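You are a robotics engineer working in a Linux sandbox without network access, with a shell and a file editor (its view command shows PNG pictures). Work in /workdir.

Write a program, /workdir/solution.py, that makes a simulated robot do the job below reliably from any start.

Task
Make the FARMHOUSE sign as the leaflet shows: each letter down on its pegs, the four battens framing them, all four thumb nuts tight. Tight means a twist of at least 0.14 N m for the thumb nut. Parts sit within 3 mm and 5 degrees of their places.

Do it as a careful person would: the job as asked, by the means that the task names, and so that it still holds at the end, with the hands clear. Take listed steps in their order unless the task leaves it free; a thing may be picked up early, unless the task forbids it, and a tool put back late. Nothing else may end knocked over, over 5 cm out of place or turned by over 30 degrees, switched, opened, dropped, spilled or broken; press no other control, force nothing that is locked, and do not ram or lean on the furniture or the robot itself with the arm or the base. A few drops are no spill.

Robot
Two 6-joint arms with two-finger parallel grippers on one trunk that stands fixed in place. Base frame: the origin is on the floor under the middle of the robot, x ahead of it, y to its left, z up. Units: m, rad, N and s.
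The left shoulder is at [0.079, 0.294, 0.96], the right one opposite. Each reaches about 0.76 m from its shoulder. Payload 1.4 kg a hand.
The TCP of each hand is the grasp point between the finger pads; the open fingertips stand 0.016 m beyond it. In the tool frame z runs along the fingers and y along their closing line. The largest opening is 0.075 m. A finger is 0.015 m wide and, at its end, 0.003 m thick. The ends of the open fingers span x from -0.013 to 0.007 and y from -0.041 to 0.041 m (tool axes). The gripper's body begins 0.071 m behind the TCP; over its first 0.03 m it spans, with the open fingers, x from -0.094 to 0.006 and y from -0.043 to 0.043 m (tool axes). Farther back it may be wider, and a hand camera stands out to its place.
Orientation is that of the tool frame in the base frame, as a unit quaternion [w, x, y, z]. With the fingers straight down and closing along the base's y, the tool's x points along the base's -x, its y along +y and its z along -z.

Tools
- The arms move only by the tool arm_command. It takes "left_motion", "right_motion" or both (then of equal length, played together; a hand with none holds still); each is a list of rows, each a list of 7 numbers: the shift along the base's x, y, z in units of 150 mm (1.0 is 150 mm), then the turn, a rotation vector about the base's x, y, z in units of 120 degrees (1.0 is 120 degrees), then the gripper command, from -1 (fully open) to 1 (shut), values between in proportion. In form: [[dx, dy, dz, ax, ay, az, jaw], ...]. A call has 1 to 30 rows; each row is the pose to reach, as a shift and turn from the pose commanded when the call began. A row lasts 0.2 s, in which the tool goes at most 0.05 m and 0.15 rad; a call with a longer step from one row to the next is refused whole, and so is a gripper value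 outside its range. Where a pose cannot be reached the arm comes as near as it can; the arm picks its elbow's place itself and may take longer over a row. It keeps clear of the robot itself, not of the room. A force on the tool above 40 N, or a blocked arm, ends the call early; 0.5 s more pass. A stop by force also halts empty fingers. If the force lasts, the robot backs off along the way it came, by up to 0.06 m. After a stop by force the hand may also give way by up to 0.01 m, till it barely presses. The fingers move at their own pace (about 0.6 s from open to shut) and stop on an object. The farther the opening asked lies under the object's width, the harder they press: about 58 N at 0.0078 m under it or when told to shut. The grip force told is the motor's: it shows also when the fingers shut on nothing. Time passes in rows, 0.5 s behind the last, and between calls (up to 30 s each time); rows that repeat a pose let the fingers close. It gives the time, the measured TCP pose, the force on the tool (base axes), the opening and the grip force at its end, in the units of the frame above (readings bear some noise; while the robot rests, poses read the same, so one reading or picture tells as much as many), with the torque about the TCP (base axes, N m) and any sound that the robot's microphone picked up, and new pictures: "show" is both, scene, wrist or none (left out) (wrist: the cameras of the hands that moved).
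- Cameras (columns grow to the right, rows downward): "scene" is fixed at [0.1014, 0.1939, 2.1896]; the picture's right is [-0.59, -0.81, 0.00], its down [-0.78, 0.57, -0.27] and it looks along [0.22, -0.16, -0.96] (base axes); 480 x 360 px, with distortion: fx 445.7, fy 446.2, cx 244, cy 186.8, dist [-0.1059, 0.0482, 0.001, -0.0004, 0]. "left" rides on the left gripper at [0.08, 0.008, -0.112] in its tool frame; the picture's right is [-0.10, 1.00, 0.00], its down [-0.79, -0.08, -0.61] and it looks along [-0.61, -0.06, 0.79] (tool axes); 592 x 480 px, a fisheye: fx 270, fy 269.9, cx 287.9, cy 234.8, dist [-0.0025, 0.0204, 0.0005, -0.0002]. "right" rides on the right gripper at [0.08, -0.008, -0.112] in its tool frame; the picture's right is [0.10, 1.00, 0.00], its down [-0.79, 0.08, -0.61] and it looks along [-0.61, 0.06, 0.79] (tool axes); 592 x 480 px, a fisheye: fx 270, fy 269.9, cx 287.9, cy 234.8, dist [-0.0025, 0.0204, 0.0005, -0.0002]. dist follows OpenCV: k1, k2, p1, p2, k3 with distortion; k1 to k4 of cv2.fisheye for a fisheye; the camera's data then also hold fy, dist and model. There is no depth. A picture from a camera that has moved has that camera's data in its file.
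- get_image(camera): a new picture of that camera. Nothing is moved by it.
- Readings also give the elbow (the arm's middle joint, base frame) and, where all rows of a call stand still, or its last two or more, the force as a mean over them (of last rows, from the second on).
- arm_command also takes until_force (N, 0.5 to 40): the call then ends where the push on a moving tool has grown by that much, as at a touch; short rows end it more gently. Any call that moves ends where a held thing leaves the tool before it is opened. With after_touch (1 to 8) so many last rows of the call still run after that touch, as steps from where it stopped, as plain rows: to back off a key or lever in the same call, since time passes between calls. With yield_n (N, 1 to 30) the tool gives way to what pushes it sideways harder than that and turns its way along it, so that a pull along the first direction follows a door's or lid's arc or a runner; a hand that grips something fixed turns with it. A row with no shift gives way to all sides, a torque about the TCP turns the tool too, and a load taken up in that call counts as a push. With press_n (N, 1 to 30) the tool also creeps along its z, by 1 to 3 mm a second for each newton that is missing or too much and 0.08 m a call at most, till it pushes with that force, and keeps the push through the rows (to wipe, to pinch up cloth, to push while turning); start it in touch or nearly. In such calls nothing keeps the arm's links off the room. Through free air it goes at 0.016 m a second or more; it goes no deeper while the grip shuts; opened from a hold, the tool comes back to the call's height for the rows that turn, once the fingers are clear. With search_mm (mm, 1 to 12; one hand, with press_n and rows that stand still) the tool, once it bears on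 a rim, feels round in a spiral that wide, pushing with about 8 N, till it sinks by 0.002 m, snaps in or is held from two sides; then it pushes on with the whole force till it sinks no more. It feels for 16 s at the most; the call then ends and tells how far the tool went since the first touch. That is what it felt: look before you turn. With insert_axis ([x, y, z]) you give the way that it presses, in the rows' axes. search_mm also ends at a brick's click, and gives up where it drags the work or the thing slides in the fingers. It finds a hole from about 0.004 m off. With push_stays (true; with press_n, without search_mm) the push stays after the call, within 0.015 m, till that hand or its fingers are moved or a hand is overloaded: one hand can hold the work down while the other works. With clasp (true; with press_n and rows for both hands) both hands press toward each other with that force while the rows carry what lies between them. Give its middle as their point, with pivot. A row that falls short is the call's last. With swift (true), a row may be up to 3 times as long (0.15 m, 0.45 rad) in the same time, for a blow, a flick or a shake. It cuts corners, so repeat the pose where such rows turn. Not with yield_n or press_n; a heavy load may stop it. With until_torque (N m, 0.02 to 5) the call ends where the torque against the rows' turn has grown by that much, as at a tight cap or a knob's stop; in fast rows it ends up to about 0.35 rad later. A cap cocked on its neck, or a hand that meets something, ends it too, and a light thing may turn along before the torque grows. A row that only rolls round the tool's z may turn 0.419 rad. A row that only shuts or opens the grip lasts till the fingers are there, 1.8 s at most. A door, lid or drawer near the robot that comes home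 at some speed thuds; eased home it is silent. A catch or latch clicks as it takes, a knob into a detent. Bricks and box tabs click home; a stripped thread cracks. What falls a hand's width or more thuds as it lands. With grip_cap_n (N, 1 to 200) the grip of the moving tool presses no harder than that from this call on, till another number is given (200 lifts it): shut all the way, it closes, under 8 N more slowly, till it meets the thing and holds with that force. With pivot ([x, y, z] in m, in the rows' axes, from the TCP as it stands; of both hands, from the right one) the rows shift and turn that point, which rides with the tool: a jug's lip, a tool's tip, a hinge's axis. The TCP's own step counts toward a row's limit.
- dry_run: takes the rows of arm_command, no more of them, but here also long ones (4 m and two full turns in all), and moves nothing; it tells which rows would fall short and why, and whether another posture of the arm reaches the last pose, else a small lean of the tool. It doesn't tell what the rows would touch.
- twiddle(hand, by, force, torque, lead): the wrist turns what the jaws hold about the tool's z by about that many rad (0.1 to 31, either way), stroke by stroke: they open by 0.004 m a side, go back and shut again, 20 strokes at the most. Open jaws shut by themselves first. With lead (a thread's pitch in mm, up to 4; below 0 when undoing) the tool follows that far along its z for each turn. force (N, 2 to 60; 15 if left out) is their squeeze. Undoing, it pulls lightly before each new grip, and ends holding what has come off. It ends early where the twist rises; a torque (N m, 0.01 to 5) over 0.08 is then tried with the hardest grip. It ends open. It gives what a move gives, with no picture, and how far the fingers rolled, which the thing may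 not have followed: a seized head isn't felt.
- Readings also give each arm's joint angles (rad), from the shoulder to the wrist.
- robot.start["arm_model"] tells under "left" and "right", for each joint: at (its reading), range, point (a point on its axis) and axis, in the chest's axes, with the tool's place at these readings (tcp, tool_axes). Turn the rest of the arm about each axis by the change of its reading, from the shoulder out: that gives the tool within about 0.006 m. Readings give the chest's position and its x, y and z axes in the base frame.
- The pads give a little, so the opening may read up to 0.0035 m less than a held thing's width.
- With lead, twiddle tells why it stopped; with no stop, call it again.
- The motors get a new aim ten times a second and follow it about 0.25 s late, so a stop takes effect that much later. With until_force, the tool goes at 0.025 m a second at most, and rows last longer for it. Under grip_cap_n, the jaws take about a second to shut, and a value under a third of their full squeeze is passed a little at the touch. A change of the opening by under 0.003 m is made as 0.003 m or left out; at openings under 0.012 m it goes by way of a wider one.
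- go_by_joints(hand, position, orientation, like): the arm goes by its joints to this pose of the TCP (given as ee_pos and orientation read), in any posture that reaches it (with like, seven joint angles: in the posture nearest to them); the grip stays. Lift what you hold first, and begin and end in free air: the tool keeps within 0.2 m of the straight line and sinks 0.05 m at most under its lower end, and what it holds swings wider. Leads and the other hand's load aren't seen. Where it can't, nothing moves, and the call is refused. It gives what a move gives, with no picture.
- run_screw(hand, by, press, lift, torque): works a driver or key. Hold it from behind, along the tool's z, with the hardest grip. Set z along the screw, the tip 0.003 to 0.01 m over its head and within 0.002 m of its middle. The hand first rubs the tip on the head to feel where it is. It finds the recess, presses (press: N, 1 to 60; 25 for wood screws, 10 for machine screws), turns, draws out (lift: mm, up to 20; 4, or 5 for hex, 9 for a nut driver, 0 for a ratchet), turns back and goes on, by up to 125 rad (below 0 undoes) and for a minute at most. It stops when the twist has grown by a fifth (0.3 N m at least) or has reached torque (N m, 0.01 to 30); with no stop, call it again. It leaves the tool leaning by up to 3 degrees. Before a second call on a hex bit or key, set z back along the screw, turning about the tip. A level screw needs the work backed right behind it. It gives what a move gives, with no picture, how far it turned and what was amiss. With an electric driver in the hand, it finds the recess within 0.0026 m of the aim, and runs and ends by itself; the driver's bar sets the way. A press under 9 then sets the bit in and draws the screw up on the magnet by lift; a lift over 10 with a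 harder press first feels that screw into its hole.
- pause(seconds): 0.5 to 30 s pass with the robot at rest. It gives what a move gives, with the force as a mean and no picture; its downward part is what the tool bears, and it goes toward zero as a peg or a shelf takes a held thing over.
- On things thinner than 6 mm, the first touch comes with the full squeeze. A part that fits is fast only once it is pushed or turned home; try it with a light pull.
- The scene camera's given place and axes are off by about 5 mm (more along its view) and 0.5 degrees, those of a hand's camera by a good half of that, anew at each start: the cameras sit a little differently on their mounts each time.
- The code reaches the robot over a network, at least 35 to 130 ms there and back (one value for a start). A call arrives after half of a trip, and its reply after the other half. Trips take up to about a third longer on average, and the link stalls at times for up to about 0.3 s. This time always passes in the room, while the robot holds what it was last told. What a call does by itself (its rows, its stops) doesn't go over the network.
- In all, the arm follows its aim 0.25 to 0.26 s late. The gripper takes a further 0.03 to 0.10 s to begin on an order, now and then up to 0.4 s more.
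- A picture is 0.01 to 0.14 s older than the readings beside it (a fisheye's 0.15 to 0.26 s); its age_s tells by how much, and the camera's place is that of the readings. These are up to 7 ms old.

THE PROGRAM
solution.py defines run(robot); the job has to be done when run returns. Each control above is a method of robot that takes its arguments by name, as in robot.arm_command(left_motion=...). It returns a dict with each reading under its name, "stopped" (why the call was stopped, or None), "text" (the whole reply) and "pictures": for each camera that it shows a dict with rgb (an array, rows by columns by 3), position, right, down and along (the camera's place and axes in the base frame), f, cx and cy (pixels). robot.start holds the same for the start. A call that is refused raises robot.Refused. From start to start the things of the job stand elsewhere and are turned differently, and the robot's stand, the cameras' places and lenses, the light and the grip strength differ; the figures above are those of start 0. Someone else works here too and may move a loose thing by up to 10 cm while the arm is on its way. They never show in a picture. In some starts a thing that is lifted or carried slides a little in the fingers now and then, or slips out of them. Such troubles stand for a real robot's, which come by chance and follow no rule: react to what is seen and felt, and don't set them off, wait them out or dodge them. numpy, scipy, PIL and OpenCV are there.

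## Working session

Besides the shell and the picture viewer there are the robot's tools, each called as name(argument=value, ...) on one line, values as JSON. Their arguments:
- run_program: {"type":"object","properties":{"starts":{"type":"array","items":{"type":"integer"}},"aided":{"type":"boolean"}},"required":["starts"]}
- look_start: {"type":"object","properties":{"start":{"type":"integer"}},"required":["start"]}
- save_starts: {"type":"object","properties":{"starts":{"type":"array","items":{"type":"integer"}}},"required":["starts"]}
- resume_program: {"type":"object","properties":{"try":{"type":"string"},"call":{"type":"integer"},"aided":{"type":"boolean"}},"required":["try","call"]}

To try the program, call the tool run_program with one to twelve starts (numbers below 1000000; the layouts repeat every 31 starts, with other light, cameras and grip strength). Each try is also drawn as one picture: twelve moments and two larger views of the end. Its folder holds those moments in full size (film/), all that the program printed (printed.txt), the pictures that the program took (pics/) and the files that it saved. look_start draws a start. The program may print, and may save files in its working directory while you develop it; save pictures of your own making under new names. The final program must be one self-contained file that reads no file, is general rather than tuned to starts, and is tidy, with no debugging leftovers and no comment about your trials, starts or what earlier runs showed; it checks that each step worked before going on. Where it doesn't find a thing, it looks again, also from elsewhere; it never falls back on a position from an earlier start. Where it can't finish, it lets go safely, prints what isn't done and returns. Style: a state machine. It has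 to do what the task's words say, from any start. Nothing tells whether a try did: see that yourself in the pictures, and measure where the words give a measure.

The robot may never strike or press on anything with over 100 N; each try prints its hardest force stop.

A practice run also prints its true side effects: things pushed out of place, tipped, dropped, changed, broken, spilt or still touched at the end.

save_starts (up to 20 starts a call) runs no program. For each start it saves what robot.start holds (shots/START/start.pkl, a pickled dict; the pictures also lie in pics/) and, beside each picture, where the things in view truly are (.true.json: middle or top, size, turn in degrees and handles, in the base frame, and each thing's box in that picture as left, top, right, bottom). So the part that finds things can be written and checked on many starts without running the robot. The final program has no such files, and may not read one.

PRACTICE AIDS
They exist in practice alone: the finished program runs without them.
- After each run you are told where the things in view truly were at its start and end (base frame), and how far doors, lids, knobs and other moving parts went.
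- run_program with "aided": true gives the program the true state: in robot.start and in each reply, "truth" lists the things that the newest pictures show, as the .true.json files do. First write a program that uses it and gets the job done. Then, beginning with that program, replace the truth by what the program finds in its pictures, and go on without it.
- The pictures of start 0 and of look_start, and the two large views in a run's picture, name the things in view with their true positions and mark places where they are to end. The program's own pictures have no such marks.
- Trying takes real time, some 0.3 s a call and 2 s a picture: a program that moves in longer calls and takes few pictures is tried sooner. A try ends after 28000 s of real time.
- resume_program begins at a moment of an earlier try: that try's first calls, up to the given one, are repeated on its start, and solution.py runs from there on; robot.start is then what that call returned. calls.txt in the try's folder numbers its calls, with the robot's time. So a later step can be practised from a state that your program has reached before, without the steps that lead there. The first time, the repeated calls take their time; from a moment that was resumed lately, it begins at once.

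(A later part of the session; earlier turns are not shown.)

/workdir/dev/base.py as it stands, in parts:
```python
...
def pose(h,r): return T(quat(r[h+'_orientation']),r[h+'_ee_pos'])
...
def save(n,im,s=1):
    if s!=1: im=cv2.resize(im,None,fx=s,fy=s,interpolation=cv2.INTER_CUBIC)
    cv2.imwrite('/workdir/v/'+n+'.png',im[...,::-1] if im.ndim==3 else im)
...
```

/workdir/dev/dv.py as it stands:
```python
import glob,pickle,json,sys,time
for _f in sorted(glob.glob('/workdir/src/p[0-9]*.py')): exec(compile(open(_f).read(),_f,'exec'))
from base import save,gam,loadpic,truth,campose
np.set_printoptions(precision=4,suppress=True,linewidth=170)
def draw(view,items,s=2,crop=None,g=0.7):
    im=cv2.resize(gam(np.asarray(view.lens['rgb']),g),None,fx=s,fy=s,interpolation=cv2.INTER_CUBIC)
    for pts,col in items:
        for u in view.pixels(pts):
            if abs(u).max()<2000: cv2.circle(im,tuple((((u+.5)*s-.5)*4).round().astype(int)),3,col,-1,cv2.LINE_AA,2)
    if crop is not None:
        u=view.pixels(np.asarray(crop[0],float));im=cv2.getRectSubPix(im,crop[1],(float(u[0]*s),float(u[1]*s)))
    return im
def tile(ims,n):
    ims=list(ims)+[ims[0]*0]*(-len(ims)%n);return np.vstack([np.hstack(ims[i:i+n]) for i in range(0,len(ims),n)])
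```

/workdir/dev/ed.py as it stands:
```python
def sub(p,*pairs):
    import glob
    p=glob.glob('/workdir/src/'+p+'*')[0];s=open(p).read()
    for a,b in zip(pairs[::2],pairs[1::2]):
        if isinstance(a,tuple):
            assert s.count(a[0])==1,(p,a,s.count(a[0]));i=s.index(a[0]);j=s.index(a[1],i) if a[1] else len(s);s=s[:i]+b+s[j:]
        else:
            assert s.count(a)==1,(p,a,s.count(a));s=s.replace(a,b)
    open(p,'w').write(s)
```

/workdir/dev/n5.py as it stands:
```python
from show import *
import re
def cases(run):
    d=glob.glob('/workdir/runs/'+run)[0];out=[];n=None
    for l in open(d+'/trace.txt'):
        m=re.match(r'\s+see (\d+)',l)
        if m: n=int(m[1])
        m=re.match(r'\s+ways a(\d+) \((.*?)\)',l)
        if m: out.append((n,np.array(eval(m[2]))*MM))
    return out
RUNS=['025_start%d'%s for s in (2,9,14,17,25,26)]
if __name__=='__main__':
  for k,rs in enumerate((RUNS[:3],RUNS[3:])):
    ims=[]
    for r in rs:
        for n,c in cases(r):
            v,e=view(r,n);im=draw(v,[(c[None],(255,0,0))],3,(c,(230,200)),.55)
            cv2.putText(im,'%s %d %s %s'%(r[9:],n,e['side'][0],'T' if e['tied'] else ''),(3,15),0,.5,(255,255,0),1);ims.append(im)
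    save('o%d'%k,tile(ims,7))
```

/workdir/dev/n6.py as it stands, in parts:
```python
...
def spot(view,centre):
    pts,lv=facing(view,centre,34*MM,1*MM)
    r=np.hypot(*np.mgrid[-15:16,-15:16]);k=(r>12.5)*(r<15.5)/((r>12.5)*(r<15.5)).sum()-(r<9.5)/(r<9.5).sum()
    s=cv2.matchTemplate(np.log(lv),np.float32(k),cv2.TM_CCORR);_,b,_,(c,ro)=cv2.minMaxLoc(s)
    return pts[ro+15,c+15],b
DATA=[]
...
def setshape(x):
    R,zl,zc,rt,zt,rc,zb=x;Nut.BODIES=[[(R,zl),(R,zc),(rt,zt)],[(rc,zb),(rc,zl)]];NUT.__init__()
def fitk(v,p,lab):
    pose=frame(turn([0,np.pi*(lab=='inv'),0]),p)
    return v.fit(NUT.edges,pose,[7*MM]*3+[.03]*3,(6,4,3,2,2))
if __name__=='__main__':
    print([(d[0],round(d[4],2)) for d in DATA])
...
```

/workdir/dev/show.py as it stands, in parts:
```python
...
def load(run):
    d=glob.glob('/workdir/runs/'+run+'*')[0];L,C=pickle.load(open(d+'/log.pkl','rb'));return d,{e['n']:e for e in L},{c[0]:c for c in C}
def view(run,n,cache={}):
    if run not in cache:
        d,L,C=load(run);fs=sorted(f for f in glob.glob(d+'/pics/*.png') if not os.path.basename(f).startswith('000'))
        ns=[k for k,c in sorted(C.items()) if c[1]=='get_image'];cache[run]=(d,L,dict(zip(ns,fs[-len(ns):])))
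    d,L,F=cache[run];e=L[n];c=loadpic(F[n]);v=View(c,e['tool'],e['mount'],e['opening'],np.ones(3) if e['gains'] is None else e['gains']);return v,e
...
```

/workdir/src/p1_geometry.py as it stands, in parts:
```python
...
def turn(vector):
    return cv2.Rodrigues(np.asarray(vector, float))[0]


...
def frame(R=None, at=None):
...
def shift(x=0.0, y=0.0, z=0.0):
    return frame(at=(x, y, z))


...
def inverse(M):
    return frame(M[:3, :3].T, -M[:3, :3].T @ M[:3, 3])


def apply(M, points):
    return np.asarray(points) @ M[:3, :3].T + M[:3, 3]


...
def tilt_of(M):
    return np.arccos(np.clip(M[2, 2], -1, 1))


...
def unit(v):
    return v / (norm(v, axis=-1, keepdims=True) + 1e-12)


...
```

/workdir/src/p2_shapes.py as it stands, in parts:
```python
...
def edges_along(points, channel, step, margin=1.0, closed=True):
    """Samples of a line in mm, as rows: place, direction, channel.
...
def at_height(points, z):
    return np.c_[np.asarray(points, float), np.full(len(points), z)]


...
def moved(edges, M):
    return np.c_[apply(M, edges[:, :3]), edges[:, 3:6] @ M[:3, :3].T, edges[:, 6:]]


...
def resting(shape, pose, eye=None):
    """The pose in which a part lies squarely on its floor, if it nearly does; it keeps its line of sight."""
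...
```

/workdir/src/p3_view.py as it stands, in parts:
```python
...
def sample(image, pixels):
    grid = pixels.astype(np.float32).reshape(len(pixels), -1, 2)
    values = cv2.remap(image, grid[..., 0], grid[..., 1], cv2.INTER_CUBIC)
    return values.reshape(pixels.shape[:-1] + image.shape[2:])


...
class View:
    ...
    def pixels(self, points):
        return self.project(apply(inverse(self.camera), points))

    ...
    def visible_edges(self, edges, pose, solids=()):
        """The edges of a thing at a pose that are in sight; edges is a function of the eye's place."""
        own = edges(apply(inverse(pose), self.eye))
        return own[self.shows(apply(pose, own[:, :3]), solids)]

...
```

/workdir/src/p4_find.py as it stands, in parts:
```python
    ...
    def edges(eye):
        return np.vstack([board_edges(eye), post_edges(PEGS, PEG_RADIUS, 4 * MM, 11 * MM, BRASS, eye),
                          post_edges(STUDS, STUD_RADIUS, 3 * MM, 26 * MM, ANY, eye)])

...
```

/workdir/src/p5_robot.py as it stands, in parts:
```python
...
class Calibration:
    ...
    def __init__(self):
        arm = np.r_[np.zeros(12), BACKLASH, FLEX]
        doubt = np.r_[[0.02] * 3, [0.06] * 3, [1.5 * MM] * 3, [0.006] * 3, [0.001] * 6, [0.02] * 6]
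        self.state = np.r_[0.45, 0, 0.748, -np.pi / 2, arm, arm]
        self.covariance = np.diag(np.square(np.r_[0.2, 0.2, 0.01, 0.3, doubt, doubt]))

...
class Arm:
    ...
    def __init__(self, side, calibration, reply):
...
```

```bash
cd /workdir; python3 - <<'E'
import json,glob
for s in (0,2,14,17,25):
    f=glob.glob('shots/%d/pics/*scene*.true.json'%s)
    if not f: print(s,glob.glob('shots/%d/*'%s));continue
    t=json.load(open(f[0]))
    t=t if isinstance(t,list) else t.get('things',t)
    for x in t:
        if 'nut' in str(x.get('name','')): print(s,x)
E
```

```text
0 {'name': 'thumb nut', 'centre': [0.585, 0.27, 0.747], 'size': [0.022, 0.022, 0.018], 'yaw': 115.0, 'tilt': 0, 'foot_top_z': [0.738, 0.756], 'box': [135, 203, 142, 210]}
0 {'name': 'thumb nut', 'centre': [0.623, -0.237, 0.739], 'size': [0.022, 0.022, 0.018], 'yaw': 11.0, 'tilt': 0, 'foot_top_z': [0.73, 0.748], 'box': [250, 113, 256, 120]}
0 {'name': 'thumb nut', 'centre': [0.596, 0.365, 0.739], 'size': [0.022, 0.022, 0.018], 'yaw': -70.0, 'tilt': 0, 'foot_top_z': [0.73, 0.748], 'box': [110, 218, 117, 224]}
2 {'name': 'thumb nut', 'centre': [0.752, 0.183, 0.739], 'size': [0.022, 0.022, 0.018], 'yaw': -154.0, 'tilt': 0, 'foot_top_z': [0.73, 0.748], 'box': [123, 140, 130, 147]}
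2 {'name': 'thumb nut', 'centre': [0.669, -0.432, 0.739], 'size': [0.022, 0.022, 0.018], 'yaw': 63.0, 'tilt': 0, 'foot_top_z': [0.73, 0.748], 'box': [292, 65, 298, 71]}
2 {'name': 'thumb nut', 'centre': [0.621, 0.293, 0.739], 'size': [0.022, 0.022, 0.018], 'yaw': -105.0, 'tilt': 180, 'foot_top_z': [0.73, 0.748], 'box': [112, 190, 120, 197]}
14 {'name': 'thumb nut', 'centre': [0.644, 0.332, 0.739], 'size': [0.022, 0.022, 0.018], 'yaw': 177.0, 'tilt': 0, 'foot_top_z': [0.73, 0.748], 'box': [119, 179, 126, 186]}
14 {'name': 'thumb nut', 'centre': [0.488, -0.392, 0.747], 'size': [0.022, 0.022, 0.018], 'yaw': -70.0, 'tilt': 0, 'foot_top_z': [0.738, 0.756], 'box': [323, 115, 329, 122]}
14 {'name': 'thumb nut', 'centre': [0.561, 0.432, 0.739], 'size': [0.022, 0.022, 0.018], 'yaw': -171.0, 'tilt': 180, 'foot_top_z': [0.73, 0.748], 'box': [103, 214, 109, 221]}
17 {'name': 'thumb nut', 'centre': [0.637, 0.313, 0.747], 'size': [0.022, 0.022, 0.018], 'yaw': -135.0, 'tilt': 0, 'foot_top_z': [0.738, 0.756], 'box': [146, 136, 152, 143]}
17 {'name': 'thumb nut', 'centre': [0.73, -0.284, 0.739], 'size': [0.022, 0.022, 0.018], 'yaw': -39.0, 'tilt': 0, 'foot_top_z': [0.73, 0.748], 'box': [311, 114, 317, 120]}
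17 {'name': 'thumb nut', 'centre': [0.575, 0.438, 0.741], 'size': [0.022, 0.022, 0.018], 'yaw': 157.0, 'tilt': 123, 'foot_top_z': [0.725, 0.757], 'box': [110, 153, 116, 160]}
25 {'name': 'thumb nut', 'centre': [0.674, 0.304, 0.739], 'size': [0.022, 0.022, 0.018], 'yaw': -80.0, 'tilt': 180, 'foot_top_z': [0.73, 0.748], 'box': [151, 171, 158, 178]}
25 {'name': 'thumb nut', 'centre': [0.689, -0.347, 0.739], 'size': [0.022, 0.022, 0.018], 'yaw': 86.0, 'tilt': 0, 'foot_top_z': [0.73, 0.748], 'box': [319, 107, 325, 114]}
25 {'name': 'thumb nut', 'centre': [0.302, 0.442, 0.747], 'size': [0.022, 0.022, 0.018], 'yaw': 54.0, 'tilt': 0, 'foot_top_z': [0.738, 0.756], 'box': [146, 287, 153, 294]}
```

```bash
cd /workdir/dev; cat > n7.py <<'E'
from n6 import *
G=[d for d in DATA if d[3] in('up','inv')]
def sc(x):
    setshape(x);c=np.array([fitk(v,p,l).closeness for k,v,p,l,b in G]);i=np.array([d[3]=='inv' for d in G]);return c[i].mean(),c[~i].mean()
x=np.array([11,-3.75,5.75,8.75,9,7,-8.5]);best=sc(x);print(best)
for step in(.5,.25,.125):
      for rep in range(3):
        for i in(1,2,3,5,6):
            for s in(step,-step):
                y=x.copy();y[i]+=s;t=sc(y)
                if sum(t)>sum(best): x,best=y,t;break
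        print(x,best,flush=True)
setshape(x)
ims=[]
for k,v,p,l,b in [d for d in DATA if d[0] in((2,59),(14,57),(26,61),(26,53),(9,70),(9,67),(14,96),(17,74))]:
    f=fitk(v,p,l);ed=v.visible_edges(NUT.edges,f.pose);ims.append(draw(v,[(apply(f.pose,ed[:,:3]),(0,255,0))],7,(f.pose[:3,3],(400,400)),.5))
save('o',tile(ims,4))
E
time python3 n7.py
```

```text
(np.float64(0.6861873418990759), np.float64(0.803959388150573))
[11.   -4.25  5.25  8.25  9.    7.5  -8.5 ] (np.float64(0.8247843482284171), np.float64(0.7845453615386156))
[11.   -4.25  5.25  8.25  9.    7.5  -8.5 ] (np.float64(0.8247843482284171), np.float64(0.7845453615386156))
[11.   -4.25  5.25  8.25  9.    7.5  -8.5 ] (np.float64(0.8247843482284171), np.float64(0.7845453615386156))
[11.   -4.25  5.    8.25  9.    7.5  -8.5 ] (np.float64(0.8310407347672647), np.float64(0.7813358162838826))
[11.   -4.25  5.    8.25  9.    7.5  -8.5 ] (np.float64(0.8310407347672647), np.float64(0.7813358162838826))
[11.   -4.25  5.    8.25  9.    7.5  -8.5 ] (np.float64(0.8310407347672647), np.float64(0.7813358162838826))
[11.    -4.25   5.125  8.375  9.     7.375 -8.5  ] (np.float64(0.8259518327914055), np.float64(0.7925061418163777))
[11.    -4.25   5.125  8.375  9.     7.375 -8.5  ] (np.float64(0.8259518327914055), np.float64(0.7925061418163777))
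[11.    -4.25   5.125  8.375  9.     7.375 -8.5  ] (np.float64(0.8259518327914055), np.float64(0.7925061418163777))
real	0m40.091s
user	0m40.074s
sys	0m0.236s
```

View /workdir/v/o.png

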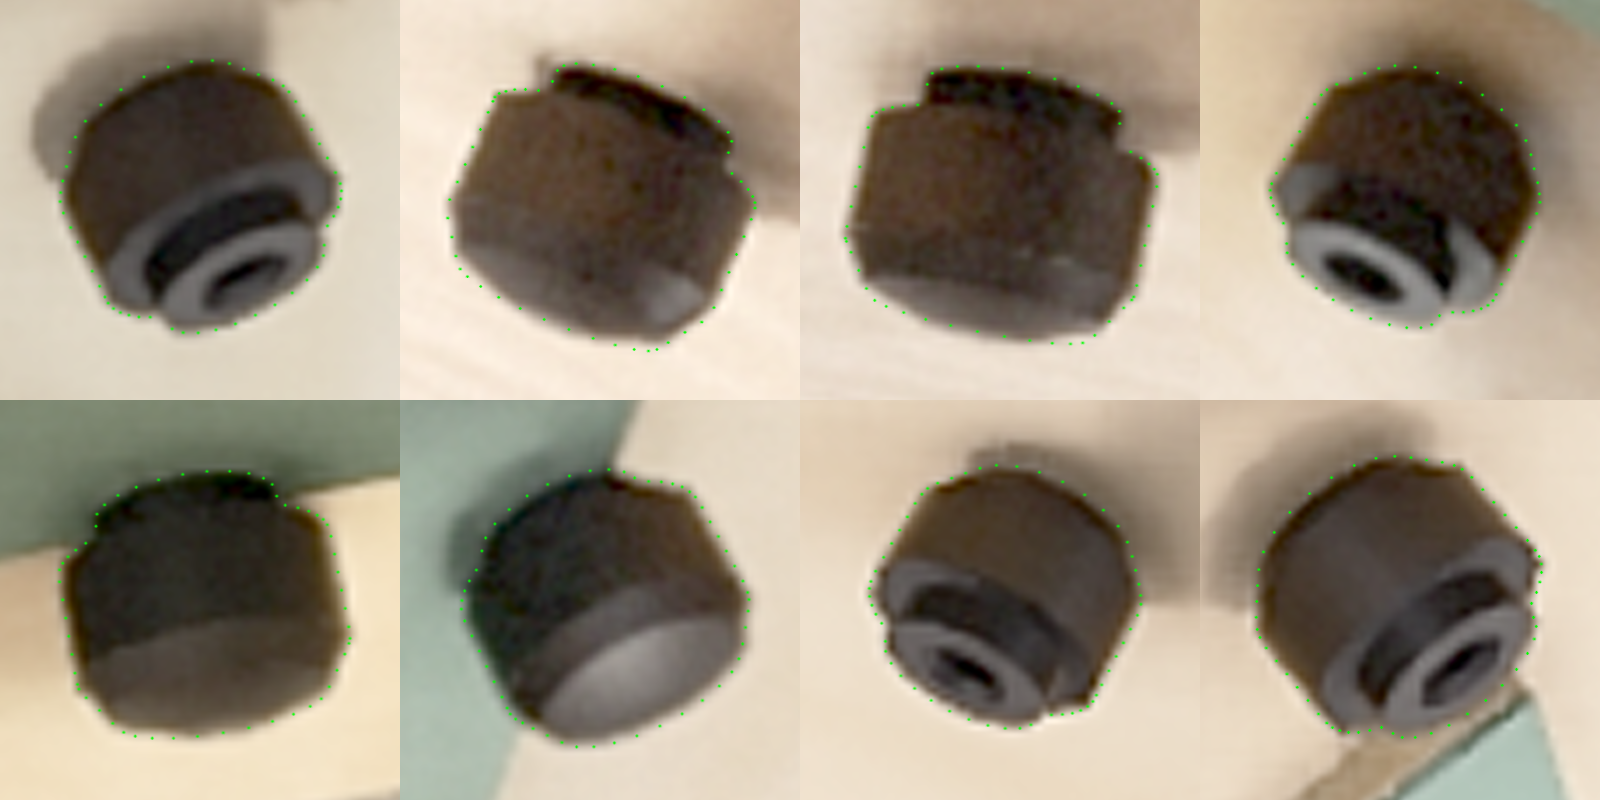

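```bash
cd /workdir/dev; cat > n8.py <<'E'
from n6 import *
Nut.BODIES=[[(11,-4.1),(11,5.2),(8.6,8.4),(4,9)],[(7.3,-8.6),(7.3,-4.1)]];NUT.__init__()
RINGS=[(0,9),(8.6,8.4),(11,5.2),(11,-4.1),(7.3,-4.1),(7.3,-8.6),(3,-8.6),(0,-8.6)]
CIRC=[at_height(arc(0,0,r,0,360,24)[:-1],z)*MM for r,z in RINGS]
def rough(view,pose,dbg=None):
    to=apply(inverse(pose),view.eye);rings=[view.pixels(apply(pose,c)) for c in CIRC]
    lo=np.floor(np.vstack(rings).min(0)).astype(int)-3;hi=np.ceil(np.vstack(rings).max(0)).astype(int)+3
    g=np.log(view.rgb[lo[1]:hi[1],lo[0]:hi[0]].mean(2)+15);lab=np.zeros(g.shape,np.uint8)
    order=range(7) if to[2]<0 else range(6,-1,-1)
    for i in order: cv2.fillConvexPoly(lab,cv2.convexHull(np.int32((np.vstack(rings[i:i+2])-lo)*16)),i+1,shift=4)
    inner=cv2.erode(np.uint8(lab>0),np.ones((3,3)),iterations=3)>0
    s=0
    for i in range(1,8):
        y,x=np.nonzero(inner&(lab==i))
        if len(y)>6:
            A=np.c_[x,y,np.ones(len(x))];s+=np.sum((g[y,x]-A@np.linalg.lstsq(A,g[y,x],rcond=None)[0])**2)
    return np.sqrt(s/inner.sum())
def ways(v,p):
    out=[]
    for t in NUT.TILTS:
        for y in([0] if t in(0,np.pi) else np.arange(0,360,20)*DEG):
            R=turn(UP*y)@turn([0,t,0]);level=frame(at=p);T=frame(R)
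            f=v.fit(lambda eye:moved(NUT.edges(eye@R),T),level,[6*MM]*3+[.02,.02,.1],(6,4,3,2,2));f.pose=f.pose@T
            out.append((f.closeness,rough(v,f.pose)))
    return np.array(out)
if __name__=='__main__':
  RES={}
  for k,v,p,l,b in DATA:
    if l=='bad': continue
    w=RES[k]=ways(v,p);s=w[:,0]-.3*np.log(w[:,1]);gi=[0]+[1+18*i+s[1+18*i:19+18*i].argmax() for i in range(3)]+[55]
    print(k,l.ljust(3),*['%.2f/%3.0f'%(w[i,0],w[i,1]*1000) for i in gi],' | ',*['%5.2f'%(s[i]-s.max()) for i in gi])
  pickle.dump(RES,open('/tmp/res.pkl','wb'))
E
time python3 n8.py
```

```text
(2, 52) inv 0.77/178 0.75/186 0.60/158 0.73/176 0.86/ 99  |  -0.27 -0.30 -0.40 -0.30  0.00
(2, 55) inv 0.78/148 0.76/155 0.70/143 0.70/153 0.86/ 87  |  -0.24 -0.27 -0.30 -0.32  0.00
(2, 59) inv 0.75/266 0.73/274 0.67/252 0.72/269 0.88/148  |  -0.31 -0.34 -0.37 -0.34  0.00
(2, 62) up  0.86/113 0.64/150 0.59/167 0.74/151 0.69/125  |   0.00 -0.31 -0.39 -0.21 -0.20
(2, 66) up  0.87/ 93 0.60/102 0.58/107 0.64/109 0.64/ 87  |   0.00 -0.30 -0.32 -0.27 -0.21
(2, 71) up  0.63/103 0.59/116 0.51/115 0.50/118 0.35/106  |   0.00 -0.07 -0.15 -0.17 -0.29
(2, 75) up  0.42/237 0.41/262 0.48/319 0.42/273 0.38/150  |  -0.09 -0.13 -0.12 -0.14  0.00
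(2, 78) up  0.44/ 69 0.60/ 63 0.67/ 58 0.57/ 67 0.38/ 77  |  -0.29 -0.09  0.00 -0.15 -0.38
(2, 81) up  0.88/ 78 0.71/ 90 0.66/107 0.64/ 87 0.74/ 79  |   0.00 -0.21 -0.32 -0.27 -0.14
(2, 85) up  0.88/ 95 0.72/ 99 0.58/101 0.68/104 0.70/ 87  |   0.00 -0.18 -0.32 -0.23 -0.16
(2, 89) up  0.88/143 0.74/220 0.57/304 0.64/222 0.66/165  |   0.00 -0.27 -0.53 -0.37 -0.26
(9, 55) up  0.34/290 0.44/305 0.51/383 0.42/275 0.34/247  |  -0.10 -0.01 -0.02  0.00 -0.05
(9, 63) up  0.80/107 0.43/170 0.41/153 0.39/177 0.61/145  |   0.00 -0.51 -0.50 -0.56 -0.29
(9, 67) up  0.80/159 0.41/147 0.52/130 0.57/166 0.59/142  |   0.00 -0.37 -0.22 -0.25 -0.18
(9, 70) up  0.76/134 0.43/154 0.47/128 0.50/157 0.54/145  |   0.00 -0.37 -0.27 -0.31 -0.24
(9, 79) up  0.81/166 0.70/264 0.62/343 0.57/278 0.37/212  |   0.00 -0.25 -0.42 -0.40 -0.51
(9, 83) up  0.81/120 0.59/119 0.54/103 0.71/116 0.69/107  |   0.00 -0.22 -0.23 -0.10 -0.10
(9, 86) up  0.81/117 0.68/133 0.66/142 0.59/126 0.72/103  |   0.00 -0.17 -0.21 -0.24 -0.05
(9, 90) up  0.77/174 0.68/267 0.59/280 0.64/267 0.70/181  |   0.00 -0.22 -0.32 -0.26 -0.08
(9, 94) up  0.85/103 0.71/119 0.58/121 0.67/116 0.68/ 94  |   0.00 -0.18 -0.32 -0.22 -0.15
(14, 53) inv 0.76/189 0.75/206 0.67/194 0.75/200 0.86/119  |  -0.24 -0.27 -0.33 -0.26  0.00
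(14, 57) inv 0.73/362 0.70/365 0.64/330 0.65/368 0.81/205  |  -0.24 -0.28 -0.31 -0.34  0.00
(14, 61) inv 0.65/295 0.62/309 0.57/293 0.40/256 0.38/270  |   0.00 -0.04 -0.07 -0.21 -0.24
(14, 65) up  0.90/ 88 0.78/122 0.67/131 0.67/125 0.74/101  |   0.00 -0.22 -0.35 -0.33 -0.20
(14, 68) up  0.89/ 99 0.76/124 0.64/111 0.67/127 0.73/ 90  |   0.00 -0.20 -0.29 -0.30 -0.13
(14, 72) up  0.91/151 0.75/225 0.62/207 0.66/230 0.75/172  |   0.00 -0.28 -0.39 -0.37 -0.19
(14, 77) up  0.76/ 89 0.73/127 0.70/118 0.64/103 0.65/ 85  |   0.00 -0.14 -0.15 -0.17 -0.10
(14, 81) up  0.37/252 0.41/266 0.51/345 0.45/272 0.34/191  |  -0.06 -0.03 -0.01  0.00 -0.00
(14, 85) up  0.73/ 86 0.70/111 0.71/ 99 0.58/ 86 0.67/ 76  |   0.00 -0.11 -0.06 -0.15 -0.03
(14, 88) up  0.82/ 85 0.68/106 0.67/115 0.62/101 0.62/ 83  |   0.00 -0.21 -0.24 -0.25 -0.19
(14, 92) up  0.27/140 0.41/113 0.28/137 0.33/142 0.30/143  |  -0.20  0.00 -0.19 -0.15 -0.18
(14, 96) up  0.86/ 65 0.54/ 94 0.51/ 92 0.68/ 95 0.62/ 63  |   0.00 -0.43 -0.45 -0.30 -0.24
(17, 54) til 0.43/237 0.63/244 0.59/215 0.76/194 0.48/186  |  -0.39 -0.20 -0.20  0.00 -0.27
(17, 58) til 0.52/238 0.77/215 0.63/227 0.69/168 0.54/231  |  -0.28  0.00 -0.16 -0.01 -0.26
(17, 62) til 0.47/138 0.69/130 0.63/ 91 0.90/124 0.48/109  |  -0.46 -0.23 -0.18  0.00 -0.38
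(17, 66) up  0.84/101 0.73/149 0.62/162 0.63/152 0.71/114  |   0.00 -0.23 -0.36 -0.33 -0.16
(17, 70) up  0.90/123 0.73/129 0.59/116 0.64/120 0.69/105  |   0.00 -0.19 -0.29 -0.26 -0.16
(17, 74) up  0.88/168 0.70/229 0.47/185 0.63/241 0.66/172  |   0.00 -0.27 -0.44 -0.36 -0.22
(17, 79) up  0.84/ 87 0.68/103 0.61/ 94 0.65/ 99 0.65/ 94  |   0.00 -0.22 -0.26 -0.24 -0.22
(17, 83) up  0.77/108 0.48/112 0.56/105 0.60/119 0.63/107  |   0.00 -0.30 -0.20 -0.20 -0.14
(17, 86) up  0.80/137 0.68/179 0.62/159 0.56/150 0.61/125  |   0.00 -0.20 -0.23 -0.27 -0.17
(17, 90) up  0.76/168 0.67/321 0.59/223 0.39/292 0.35/201  |   0.00 -0.28 -0.25 -0.53 -0.46
(17, 94) up  0.87/105 0.65/135 0.57/138 0.67/132 0.66/100  |   0.00 -0.31 -0.39 -0.27 -0.20
(25, 52) up  0.70/198 0.65/269 0.58/253 0.57/270 0.63/188  |   0.00 -0.14 -0.19 -0.23 -0.05
(25, 56) up  0.77/ 95 0.60/124 0.50/130 0.58/126 0.62/ 90  |   0.00 -0.26 -0.36 -0.27 -0.14
(25, 59) up  0.80/ 88 0.76/113 0.65/101 0.66/ 98 0.72/ 78  |   0.00 -0.10 -0.18 -0.17 -0.04
(25, 62) inv 0.81/164 0.77/165 0.62/152 0.72/163 0.87/109  |  -0.19 -0.23 -0.34 -0.27  0.00
(25, 66) inv 0.75/205 0.73/216 0.61/202 0.71/211 0.85/139  |  -0.22 -0.25 -0.35 -0.26  0.00
(25, 70) up  0.87/ 94 0.68/ 83 0.63/ 97 0.61/ 88 0.75/ 89  |   0.00 -0.15 -0.25 -0.24 -0.10
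(25, 74) up  0.81/ 94 0.58/106 0.54/ 89 0.75/111 0.71/ 87  |   0.00 -0.27 -0.26 -0.11 -0.07
(25, 78) up  0.88/146 0.77/210 0.53/354 0.35/302 0.37/287  |   0.00 -0.22 -0.61 -0.75 -0.71
(25, 81) inv 0.77/195 0.76/196 0.72/168 0.75/195 0.86/127  |  -0.22 -0.23 -0.22 -0.24  0.00
(25, 85) inv 0.59/162 0.58/204 0.55/192 0.50/178 0.77/117  |  -0.28 -0.36 -0.37 -0.40  0.00
(25, 89) inv 0.62/275 0.61/296 0.44/276 0.37/222 0.29/234  |   0.00 -0.03 -0.18 -0.18 -0.28
(26, 53) inv 0.80/223 0.74/228 0.68/214 0.74/226 0.91/135  |  -0.26 -0.33 -0.37 -0.32  0.00
(26, 57) inv 0.71/202 0.63/213 0.49/202 0.65/211 0.85/145  |  -0.24 -0.34 -0.47 -0.32  0.00
(26, 61) inv 0.74/267 0.72/265 0.67/250 0.72/259 0.90/150  |  -0.34 -0.35 -0.39 -0.34  0.00
(26, 69) up  0.88/111 0.72/128 0.66/107 0.57/ 93 0.70/103  |   0.00 -0.20 -0.20 -0.25 -0.16
(26, 73) up  0.84/109 0.56/108 0.50/ 89 0.68/112 0.67/ 98  |   0.00 -0.28 -0.28 -0.17 -0.14
(26, 76) up  0.85/ 99 0.69/101 0.66/112 0.65/ 98 0.65/ 94  |   0.00 -0.16 -0.22 -0.19 -0.19
(26, 80) up  0.82/143 0.67/208 0.44/260 0.52/276 0.34/194  |   0.00 -0.26 -0.56 -0.49 -0.57
(26, 83) up  0.78/ 96 0.75/140 0.73/118 0.68/136 0.70/108  |   0.00 -0.15 -0.11 -0.21 -0.12
real	0m28.477s
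user	0m28.497s
sys	0m0.176s
```

```bash
cd /workdir/dev; cat > x10.py <<'E'
from ed import sub
sub('p2',
('    BODIES = [[','    TILTS = np'),'''    PROFILE = [(3, -8.8), (7.3, -8.8), (7.3, -4.1), (11, -4.1), (11, 5.2), (8.6, 8.4), (4, 9)]
''',
('        self.bodies = [np.vstack','    def edges(self, eye):\n        """The outline against'),'''        self.rings = [at_height(arc(0, 0, radius, 0, 360, 24)[:-1], z) for radius, z in self.PROFILE]
        self.bodies = [np.vstack(self.rings[3:]), np.vstack(self.rings[1:3])]
        self.rim = np.vstack(self.bodies)[::2] * MM
        self.bore = edges_along(self.rings[0][::-2], LIGHT, 1.0, 0.0)

''',
'[self.bore * [1, 1, 1, -1, -1, -1, 1]]','[self.bore]')
sub('p4',
('def fit_nut(view, pose','def find_nuts'),'''def fit_nut(view, pose, solids=(), reaches=(8, 5, 3, 2, 2)):
    """Fits a nut that lies about as at a pose."""
    rolls = 0.15 if 20 * DEG < tilt_of(pose) < 160 * DEG else 0.01
    level = frame(at=pose[:3, 3])
    turned = inverse(level) @ pose
    fit = view.fit(lambda eye: moved(NUT.edges(eye @ turned[:3, :3]), turned), level,
                   [7 * MM, 7 * MM, 2.5 * MM, 0.02, 0.02, rolls], reaches, solids)
    fit.pose = fit.pose @ turned
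    return fit


def fit_nut_nearby(view, pose, solids=()):
    """Fits a nut at a pose or at the darkest round spot near it; its top may shine, so also above that spot."""
    centre = pose[:3, 3]
    ahead = unit(view.eye - centre)
    right = unit(np.cross(UP, ahead) + 1e-9)
    steps, above = np.arange(-34, 35) * MM, np.cross(ahead, right)
    points = centre + steps[:, None] * right + steps[:, None, None] * above
    radii = np.hypot(*np.mgrid[-15:16, -15:16])
    around, within = np.abs(radii - 14) < 1.5, radii < 9.5
    score = cv2.matchTemplate(np.log(sample(view.level, view.pixels(points))),
                              np.float32(around / around.sum() - within / within.sum()), cv2.TM_CCORR)
    column, row = cv2.minMaxLoc(score)[3]
    spots = points[row + 15, column + 15] + np.outer([0, 3 * MM, 6 * MM], above)
    spots += (spots - view.eye) * (centre[2] - spots[:, 2:]) / (spots - view.eye)[:, 2:]
    return max((fit_nut(view, frame(pose[:3, :3], at), solids, (6, 4, 3, 2, 2)) for at in (centre, *spots)),
               key=lambda fit: fit.closeness)


def fit_nut_all_ways(view, centre, solids=()):
    """Fits a nut near a point in each of the ways in which it can lie."""
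    centre = fit_nut_nearby(view, frame(at=centre), solids).pose[:3, 3]
    return [fit_nut(view, frame(turn(UP * yaw) @ turn([0, tilt, 0]), centre), solids, (5, 3, 2, 2))
            for tilt in NUT.TILTS for yaw in ([0] if tilt in (0, np.pi) else np.arange(0, 360, 20) * DEG)]


def nut_likeness(view, fit):
    """How well a fit explains a nut: its outline is close, and each of its faces is evenly shaded."""
    rings = [view.pixels(apply(fit.pose, ring * MM)) for ring in NUT.rings]
    corner = np.vstack(rings).min(0) - 3
    columns, rows = (np.vstack(rings).max(0) + 3 - corner).astype(int)
    grid = np.dstack(np.meshgrid(np.arange(columns), np.arange(rows)))
    shade = np.log(np.maximum(sample(view.rgb, grid + corner).mean(2), 0) + 15)
    faces = [rings[:1], rings[1:2]] + [rings[index:index + 2] for index in range(1, 5)] + [rings[5:]]
    labels = np.zeros((rows, columns), np.uint8)
    for label, face in list(enumerate(faces, 1))[::1 if apply(inverse(fit.pose), view.eye)[2] > 0 else -1]:
        cv2.fillConvexPoly(labels, cv2.convexHull(np.int32((np.vstack(face) - corner) * 16)), label, shift=4)
    inner = cv2.erode(labels, np.ones((7, 7))) > 0
    terms = (labels[inner][:, None] == np.arange(1, 8))[:, :, None] * np.c_[grid[inner], np.ones(inner.sum())][:, None]
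    terms = terms.reshape(-1, 21)
    rest = shade[inner] - terms @ np.linalg.lstsq(terms, shade[inner], rcond=None)[0]
    return fit.closeness - 0.3 * np.log(np.sqrt(np.sum(rest ** 2) / (inner.sum() + 1)) + 0.01)


''',
'''            at = np.array([xs[0] + column * CELL, ys[0] + row * CELL, mat + 6 * MM])
            fit = fit_nut(view, frame(at=at))
''','''            pose = resting(NUT, shift(xs[0] + column * CELL, ys[0] + row * CELL, mat + 6 * MM), view.eye)
            fit = fit_nut(view, pose)
''','fit_nut_all_ways(view, at), key','fit_nut_all_ways(view, pose[:3, 3]), key')
sub('p7','fit = fit_nut(view, pose, others)','fit = fit_nut_nearby(view, pose, others)')
E
python3 x10.py; cat > n9.py <<'E'
from n5 import *
INV={(2,52),(2,55),(2,59),(14,53),(14,57),(14,61),(25,62),(25,66),(25,81),(25,85),(25,89),(26,53),(26,57),(26,61)}
TIL={(17,54),(17,58),(17,62)};BAD={(9,59),(9,75),(26,65)}
for r in RUNS:
    for n,c in cases(r):
        k=(int(r[9:]),n);v,e=view(r,n);l='bad' if k in BAD else 'inv' if k in INV else 'til' if k in TIL else 'up'
        t=time.time();F=fit_nut_all_ways(v,c);s=np.array([nut_likeness(v,f) for f in F]);gi=[0]+[1+18*i+s[1+18*i:19+18*i].argmax() for i in range(3)]+[55];b=F[s.argmax()]
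        print(k,l.ljust(3),'%.2f %.2f'%(b.closeness,b.share),*['%5.2f'%(s[i]-s.max()) for i in gi],mm(b.pose[:3,3]-c,0),'%.1f'%(time.time()-t))
E
python3 n9.py
```

```text
(2, 52) inv 0.83 0.98 -0.24 -0.25 -0.26 -0.26  0.00 (-1,5,-4) 0.5
(2, 55) inv 0.81 1.00 -0.20 -0.22 -0.25 -0.24  0.00 (-3,8,-4) 0.5
(2, 59) inv 0.86 1.00 -0.31 -0.31 -0.34 -0.30  0.00 (2,1,-3) 0.5
(2, 62) up  0.84 0.96  0.00 -0.39 -0.36 -0.21 -0.22 (10,13,-6) 0.5
(2, 66) up  0.86 1.00  0.00 -0.38 -0.31 -0.24 -0.24 (2,9,-6) 0.5
(2, 71) up  0.61 0.73  0.00 -0.03 -0.07 -0.09 -0.19 (2,-1,-1) 0.5
(2, 75) up  0.75 0.86  0.00 -0.28 -0.39 -0.30 -0.20 (1,2,-4) 0.5
(2, 78) up  0.56 0.67 -0.28 -0.03  0.00 -0.04 -0.35 (-4,7,-1) 0.5
(2, 81) up  0.86 1.00  0.00 -0.19 -0.29 -0.27 -0.14 (1,7,-4) 0.5
(2, 85) up  0.85 1.00  0.00 -0.17 -0.29 -0.22 -0.18 (2,6,-4) 0.5
(2, 89) up  0.87 1.00  0.00 -0.26 -0.42 -0.37 -0.27 (2,5,-4) 0.5
(9, 55) up  0.84 1.00  0.00 -0.21 -0.29 -0.30 -0.14 (5,2,-5) 0.5
(9, 59) bad 0.37 0.53 -0.03 -0.02 -0.02 -0.02  0.00 (-51,29,2) 0.5
(9, 63) up  0.77 0.96  0.00 -0.47 -0.44 -0.32 -0.28 (4,13,-4) 0.5
(9, 67) up  0.77 0.93  0.00 -0.30 -0.19 -0.23 -0.17 (-0,11,-2) 0.5
(9, 70) up  0.70 0.90  0.00 -0.33 -0.18 -0.23 -0.18 (-1,5,-3) 0.5
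(9, 75) bad 0.78 0.88  0.00 -0.14 -0.14 -0.19 -0.12 (0,4,-3) 0.5
(9, 79) up  0.85 1.00  0.00 -0.26 -0.35 -0.34 -0.18 (-3,4,-3) 0.5
(9, 83) up  0.80 1.00  0.00 -0.30 -0.22 -0.10 -0.10 (4,2,-3) 0.5
(9, 86) up  0.84 1.00  0.00 -0.18 -0.24 -0.27 -0.11 (4,3,-2) 0.5
(9, 90) up  0.77 0.91  0.00 -0.21 -0.32 -0.28 -0.10 (-2,3,-3) 0.5
(9, 94) up  0.82 1.00  0.00 -0.15 -0.29 -0.18 -0.16 (2,1,-3) 0.5
(14, 53) inv 0.83 1.00 -0.24 -0.26 -0.31 -0.25  0.00 (-3,7,-3) 0.5
(14, 57) inv 0.78 0.98 -0.18 -0.25 -0.27 -0.31  0.00 (-5,1,0) 0.5
(14, 61) inv 0.64 0.74 -0.16 -0.21 -0.18 -0.18  0.00 (5,-0,-2) 0.5
(14, 65) up  0.88 1.00  0.00 -0.21 -0.30 -0.31 -0.18 (1,6,-4) 0.5
(14, 68) up  0.87 1.00  0.00 -0.20 -0.24 -0.27 -0.15 (-4,6,-3) 0.5
(14, 72) up  0.87 1.00  0.00 -0.27 -0.35 -0.36 -0.19 (-1,2,-5) 0.5
(14, 77) up  0.78 1.00  0.00 -0.17 -0.16 -0.17 -0.20 (3,3,-2) 0.5
(14, 81) up  0.85 1.00  0.00 -0.32 -0.30 -0.39 -0.29 (-2,1,-3) 0.5
(14, 85) up  0.75 0.96  0.00 -0.13 -0.07 -0.19 -0.13 (1,2,-2) 0.5
(14, 88) up  0.83 1.00  0.00 -0.20 -0.26 -0.30 -0.29 (3,2,-3) 0.5
(14, 92) up  0.80 0.95  0.00 -0.29 -0.32 -0.36 -0.32 (-1,2,-2) 0.5
(14, 96) up  0.85 1.00  0.00 -0.41 -0.43 -0.29 -0.26 (4,1,-2) 0.5
(17, 54) til 0.71 0.89 -0.35 -0.15 -0.13  0.00 -0.24 (-5,1,-4) 0.5
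(17, 58) til 0.78 0.95 -0.31  0.00 -0.15 -0.03 -0.26 (1,6,-3) 0.5
(17, 62) til 0.86 1.00 -0.45 -0.22 -0.18  0.00 -0.34 (-4,-4,-2) 0.5
(17, 66) up  0.84 1.00  0.00 -0.23 -0.35 -0.35 -0.19 (-1,5,-5) 0.5
(17, 70) up  0.87 0.98  0.00 -0.18 -0.24 -0.22 -0.16 (-4,5,-4) 0.5
(17, 74) up  0.87 1.00  0.00 -0.23 -0.32 -0.34 -0.23 (-0,5,-3) 0.5
(17, 79) up  0.86 0.98  0.00 -0.20 -0.26 -0.27 -0.35 (-0,9,-5) 0.4
(17, 83) up  0.74 0.90  0.00 -0.26 -0.16 -0.16 -0.15 (-4,9,-5) 0.5
(17, 86) up  0.79 1.00  0.00 -0.20 -0.20 -0.28 -0.22 (0,2,-4) 0.4
(17, 90) up  0.79 0.96  0.00 -0.28 -0.23 -0.36 -0.28 (1,6,-2) 0.4
(17, 94) up  0.87 0.98  0.00 -0.36 -0.36 -0.26 -0.24 (5,-1,-2) 0.4
(25, 52) up  0.72 0.84  0.00 -0.16 -0.21 -0.27 -0.09 (3,2,-3) 0.4
(25, 56) up  0.77 0.91  0.00 -0.23 -0.30 -0.25 -0.16 (-8,1,-2) 0.4
(25, 59) up  0.80 0.97  0.00 -0.12 -0.18 -0.20 -0.12 (2,2,-3) 0.4
(25, 62) inv 0.84 1.00 -0.15 -0.19 -0.24 -0.23  0.00 (4,8,-4) 0.4
(25, 66) inv 0.82 0.97 -0.19 -0.21 -0.29 -0.21  0.00 (0,13,-5) 0.4
(25, 70) up  0.85 1.00  0.00 -0.14 -0.23 -0.23 -0.09 (-4,7,-3) 0.4
(25, 74) up  0.79 0.98  0.00 -0.33 -0.22 -0.07 -0.07 (8,5,-2) 0.4
(25, 78) up  0.86 1.00  0.00 -0.24 -0.43 -0.26 -0.19 (-7,3,-2) 0.4
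(25, 81) inv 0.84 1.00 -0.19 -0.21 -0.20 -0.22  0.00 (-1,10,-2) 0.4
(25, 85) inv 0.74 0.91 -0.26 -0.33 -0.29 -0.28  0.00 (6,6,-2) 0.4
(25, 89) inv 0.74 0.88 -0.23 -0.25 -0.30 -0.28  0.00 (-8,2,-2) 0.4
(26, 53) inv 0.87 0.98 -0.22 -0.29 -0.32 -0.29  0.00 (-0,8,-3) 0.4
(26, 57) inv 0.83 0.97 -0.21 -0.29 -0.24 -0.27  0.00 (-0,8,-4) 0.4
(26, 61) inv 0.88 1.00 -0.29 -0.30 -0.34 -0.28  0.00 (2,2,-4) 0.4
(26, 65) bad 0.54 0.64  0.00 -0.04 -0.22 -0.11 -0.11 (6,10,-4) 0.4
(26, 69) up  0.88 1.00  0.00 -0.22 -0.19 -0.26 -0.26 (2,6,-5) 0.4
(26, 73) up  0.82 1.00  0.00 -0.31 -0.25 -0.15 -0.16 (-2,10,-4) 0.4
(26, 76) up  0.85 1.00  0.00 -0.15 -0.21 -0.20 -0.29 (6,-3,-1) 0.4
(26, 80) up  0.81 0.95  0.00 -0.26 -0.37 -0.27 -0.17 (-1,2,-2) 0.4
(26, 83) up  0.80 0.95  0.00 -0.16 -0.12 -0.29 -0.21 (-2,7,-3) 0.4
```

```bash
cd /workdir/dev; cat > x11.py <<'E'
from ed import sub
sub('p2',
('    PROFILE = [','    TILTS = np'),'''    # Radius and height as they show: against a bright ground, black looks smaller than it is.
    PROFILE = [(3, -8.4), (6.9, -8.4), (6.9, -3.7), (10.5, -3.7), (10.5, 5), (8.3, 8), (4, 8.5)]
''','self.rim = np.vstack(self.bodies)[::2] * MM','self.rim = np.vstack(self.bodies)[::2] * 1.06 * MM')
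sub('p4','[7 * MM, 7 * MM, 2.5 * MM, 0.02','[7 * MM, 7 * MM, 1.8 * MM, 0.02')
E
python3 x11.py; python3 n9.py | awk '{printf "%s\n",$0}' | cut -c1-80 | paste - - 
```

```text
(2, 52) inv 0.83 1.00 -0.28 -0.27 -0.25 -0.28  0.00 (-0,-0,-1) 0.4	(2, 55) inv 0.76 0.98 -0.16 -0.16 -0.18 -0.19  0.00 (2,7,-1) 0.4
(2, 59) inv 0.83 1.00 -0.27 -0.27 -0.29 -0.29  0.00 (-4,0,0) 0.4	(2, 62) up  0.82 0.96  0.00 -0.38 -0.34 -0.19 -0.21 (6,8,-3) 0.4
(2, 66) up  0.83 1.00  0.00 -0.32 -0.29 -0.23 -0.23 (6,3,-3) 0.4	(2, 71) up  0.60 0.74  0.00 -0.03 -0.04 -0.05 -0.18 (-3,-2,1) 0.4
(2, 75) up  0.75 0.87  0.00 -0.30 -0.41 -0.32 -0.24 (6,-1,-2) 0.4	(2, 78) up  0.67 0.88 -0.24 -0.06  0.00 -0.10 -0.34 (-4,6,-1) 0.4
(2, 81) up  0.84 0.98  0.00 -0.15 -0.26 -0.26 -0.15 (2,2,-1) 0.4	(2, 85) up  0.83 0.98  0.00 -0.15 -0.26 -0.22 -0.18 (-3,3,-2) 0.4
(2, 89) up  0.86 1.00  0.00 -0.26 -0.42 -0.37 -0.29 (7,3,-1) 0.4	(9, 55) up  0.83 1.00  0.00 -0.18 -0.28 -0.30 -0.14 (0,-1,-2) 0.4
(9, 59) bad 0.36 0.49 -0.19  0.00 -0.00 -0.10 -0.10 (-50,29,0) 0.4	(9, 63) up  0.72 0.91  0.00 -0.40 -0.38 -0.25 -0.23 (0,7,-2) 0.4
(9, 67) up  0.72 0.91  0.00 -0.24 -0.14 -0.16 -0.11 (3,4,-0) 0.4	(9, 70) up  0.64 0.90  0.00 -0.27 -0.10 -0.16 -0.13 (0,-2,-2) 0.4
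(9, 75) bad 0.77 0.87  0.00 -0.13 -0.13 -0.21 -0.13 (-1,-0,-0) 0.4	(9, 79) up  0.84 1.00  0.00 -0.27 -0.37 -0.38 -0.21 (1,1,-0) 0.4
(9, 83) up  0.77 1.00  0.00 -0.26 -0.19 -0.08 -0.08 (-2,1,-0) 0.4	(9, 86) up  0.82 0.98  0.00 -0.15 -0.22 -0.27 -0.10 (0,0,0) 0.4
(9, 90) up  0.77 0.91  0.00 -0.22 -0.32 -0.30 -0.13 (2,-0,-1) 0.4	(9, 94) up  0.81 0.98  0.00 -0.14 -0.29 -0.18 -0.16 (-3,2,-1) 0.4
(14, 53) inv 0.81 1.00 -0.20 -0.22 -0.24 -0.22  0.00 (-2,2,-0) 0.4	(14, 57) inv 0.72 0.98 -0.15 -0.20 -0.20 -0.26  0.00 (-2,1,1) 0.4
(14, 61) inv 0.63 0.71 -0.14 -0.20 -0.15 -0.15  0.00 (0,-3,1) 0.4	(14, 65) up  0.87 1.00  0.00 -0.22 -0.29 -0.33 -0.20 (2,1,-2) 0.4
(14, 68) up  0.85 1.00  0.00 -0.18 -0.23 -0.27 -0.16 (1,5,-1) 0.4	(14, 72) up  0.85 1.00  0.00 -0.25 -0.34 -0.36 -0.18 (-7,-1,-1) 0.4
(14, 77) up  0.76 1.00  0.00 -0.14 -0.14 -0.18 -0.21 (-1,-0,1) 0.4	(14, 81) up  0.86 1.00  0.00 -0.33 -0.32 -0.44 -0.35 (2,-2,0) 0.4
(14, 85) up  0.73 0.98  0.00 -0.11 -0.06 -0.19 -0.10 (-3,3,1) 0.5	(14, 88) up  0.83 1.00  0.00 -0.18 -0.24 -0.31 -0.31 (-1,-1,0) 0.5
(14, 92) up  0.81 0.94  0.00 -0.32 -0.35 -0.42 -0.39 (3,-1,0) 0.5	(14, 96) up  0.81 0.98  0.00 -0.40 -0.37 -0.24 -0.21 (-3,2,0) 0.5
(17, 54) til 0.69 0.89 -0.30 -0.12 -0.12  0.00 -0.21 (-1,-4,-1) 0.5	(17, 58) til 0.76 0.92 -0.30  0.00 -0.16 -0.03 -0.24 (-4,3,-0) 0.5
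(17, 62) til 0.85 1.00 -0.42 -0.20 -0.15  0.00 -0.31 (1,-3,0) 0.5	(17, 66) up  0.83 1.00  0.00 -0.19 -0.33 -0.35 -0.19 (-1,-2,-2) 0.5
(17, 70) up  0.85 0.98  0.00 -0.15 -0.20 -0.22 -0.14 (1,4,-1) 0.5	(17, 74) up  0.85 1.00  0.00 -0.25 -0.33 -0.35 -0.23 (-5,3,-1) 0.5
(17, 79) up  0.85 0.96  0.00 -0.19 -0.25 -0.29 -0.36 (3,5,-1) 0.5	(17, 83) up  0.70 0.86  0.00 -0.24 -0.12 -0.15 -0.13 (-7,3,-3) 0.5
(17, 86) up  0.77 1.00  0.00 -0.18 -0.19 -0.27 -0.25 (-3,-1,-1) 0.5	(17, 90) up  0.79 0.94  0.00 -0.29 -0.24 -0.37 -0.34 (5,3,1) 0.5
(17, 94) up  0.85 0.98  0.00 -0.37 -0.36 -0.24 -0.23 (-1,1,1) 0.5	(25, 52) up  0.73 0.84  0.00 -0.16 -0.23 -0.29 -0.12 (-1,-1,-0) 0.5
(25, 56) up  0.75 0.89  0.00 -0.20 -0.28 -0.23 -0.17 (-2,1,0) 0.5	(25, 59) up  0.79 0.97  0.00 -0.08 -0.14 -0.15 -0.12 (3,-0,-0) 0.5
(25, 62) inv 0.80 0.98 -0.13 -0.18 -0.19 -0.20  0.00 (4,2,-1) 0.4	(25, 66) inv 0.79 0.98 -0.18 -0.19 -0.26 -0.17  0.00 (-5,9,-2) 0.5
(25, 70) up  0.85 1.00  0.00 -0.12 -0.22 -0.26 -0.13 (-2,2,-0) 0.5	(25, 74) up  0.76 0.95  0.00 -0.29 -0.18 -0.04 -0.06 (4,2,0) 0.5
(25, 78) up  0.84 0.98  0.00 -0.24 -0.43 -0.26 -0.19 (-1,1,0) 0.5	(25, 81) inv 0.81 0.98 -0.18 -0.19 -0.16 -0.20  0.00 (-0,5,0) 0.5
(25, 85) inv 0.68 0.91 -0.23 -0.28 -0.25 -0.24  0.00 (1,3,0) 0.5	(25, 89) inv 0.70 0.88 -0.16 -0.17 -0.25 -0.22  0.00 (-3,-0,1) 0.4
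(26, 53) inv 0.83 0.98 -0.21 -0.24 -0.27 -0.26  0.00 (-2,4,-1) 0.4	(26, 57) inv 0.79 0.96 -0.21 -0.26 -0.21 -0.26  0.00 (4,5,-1) 0.5
(26, 61) inv 0.85 1.00 -0.29 -0.30 -0.30 -0.25  0.00 (-4,2,-1) 0.5	(26, 65) bad 0.54 0.65  0.00 -0.03 -0.22 -0.10 -0.09 (6,5,-2) 0.5
(26, 69) up  0.87 1.00  0.00 -0.20 -0.18 -0.25 -0.29 (4,1,-2) 0.5	(26, 73) up  0.78 0.98  0.00 -0.27 -0.18 -0.10 -0.12 (-7,7,-2) 0.5
(26, 76) up  0.84 1.00  0.00 -0.13 -0.18 -0.25 -0.30 (2,-2,1) 0.4	(26, 80) up  0.79 0.95  0.00 -0.26 -0.38 -0.28 -0.19 (2,-3,1) 0.5
(26, 83) up  0.79 0.94  0.00 -0.21 -0.12 -0.30 -0.22 (-3,4,-0) 0.5	
```

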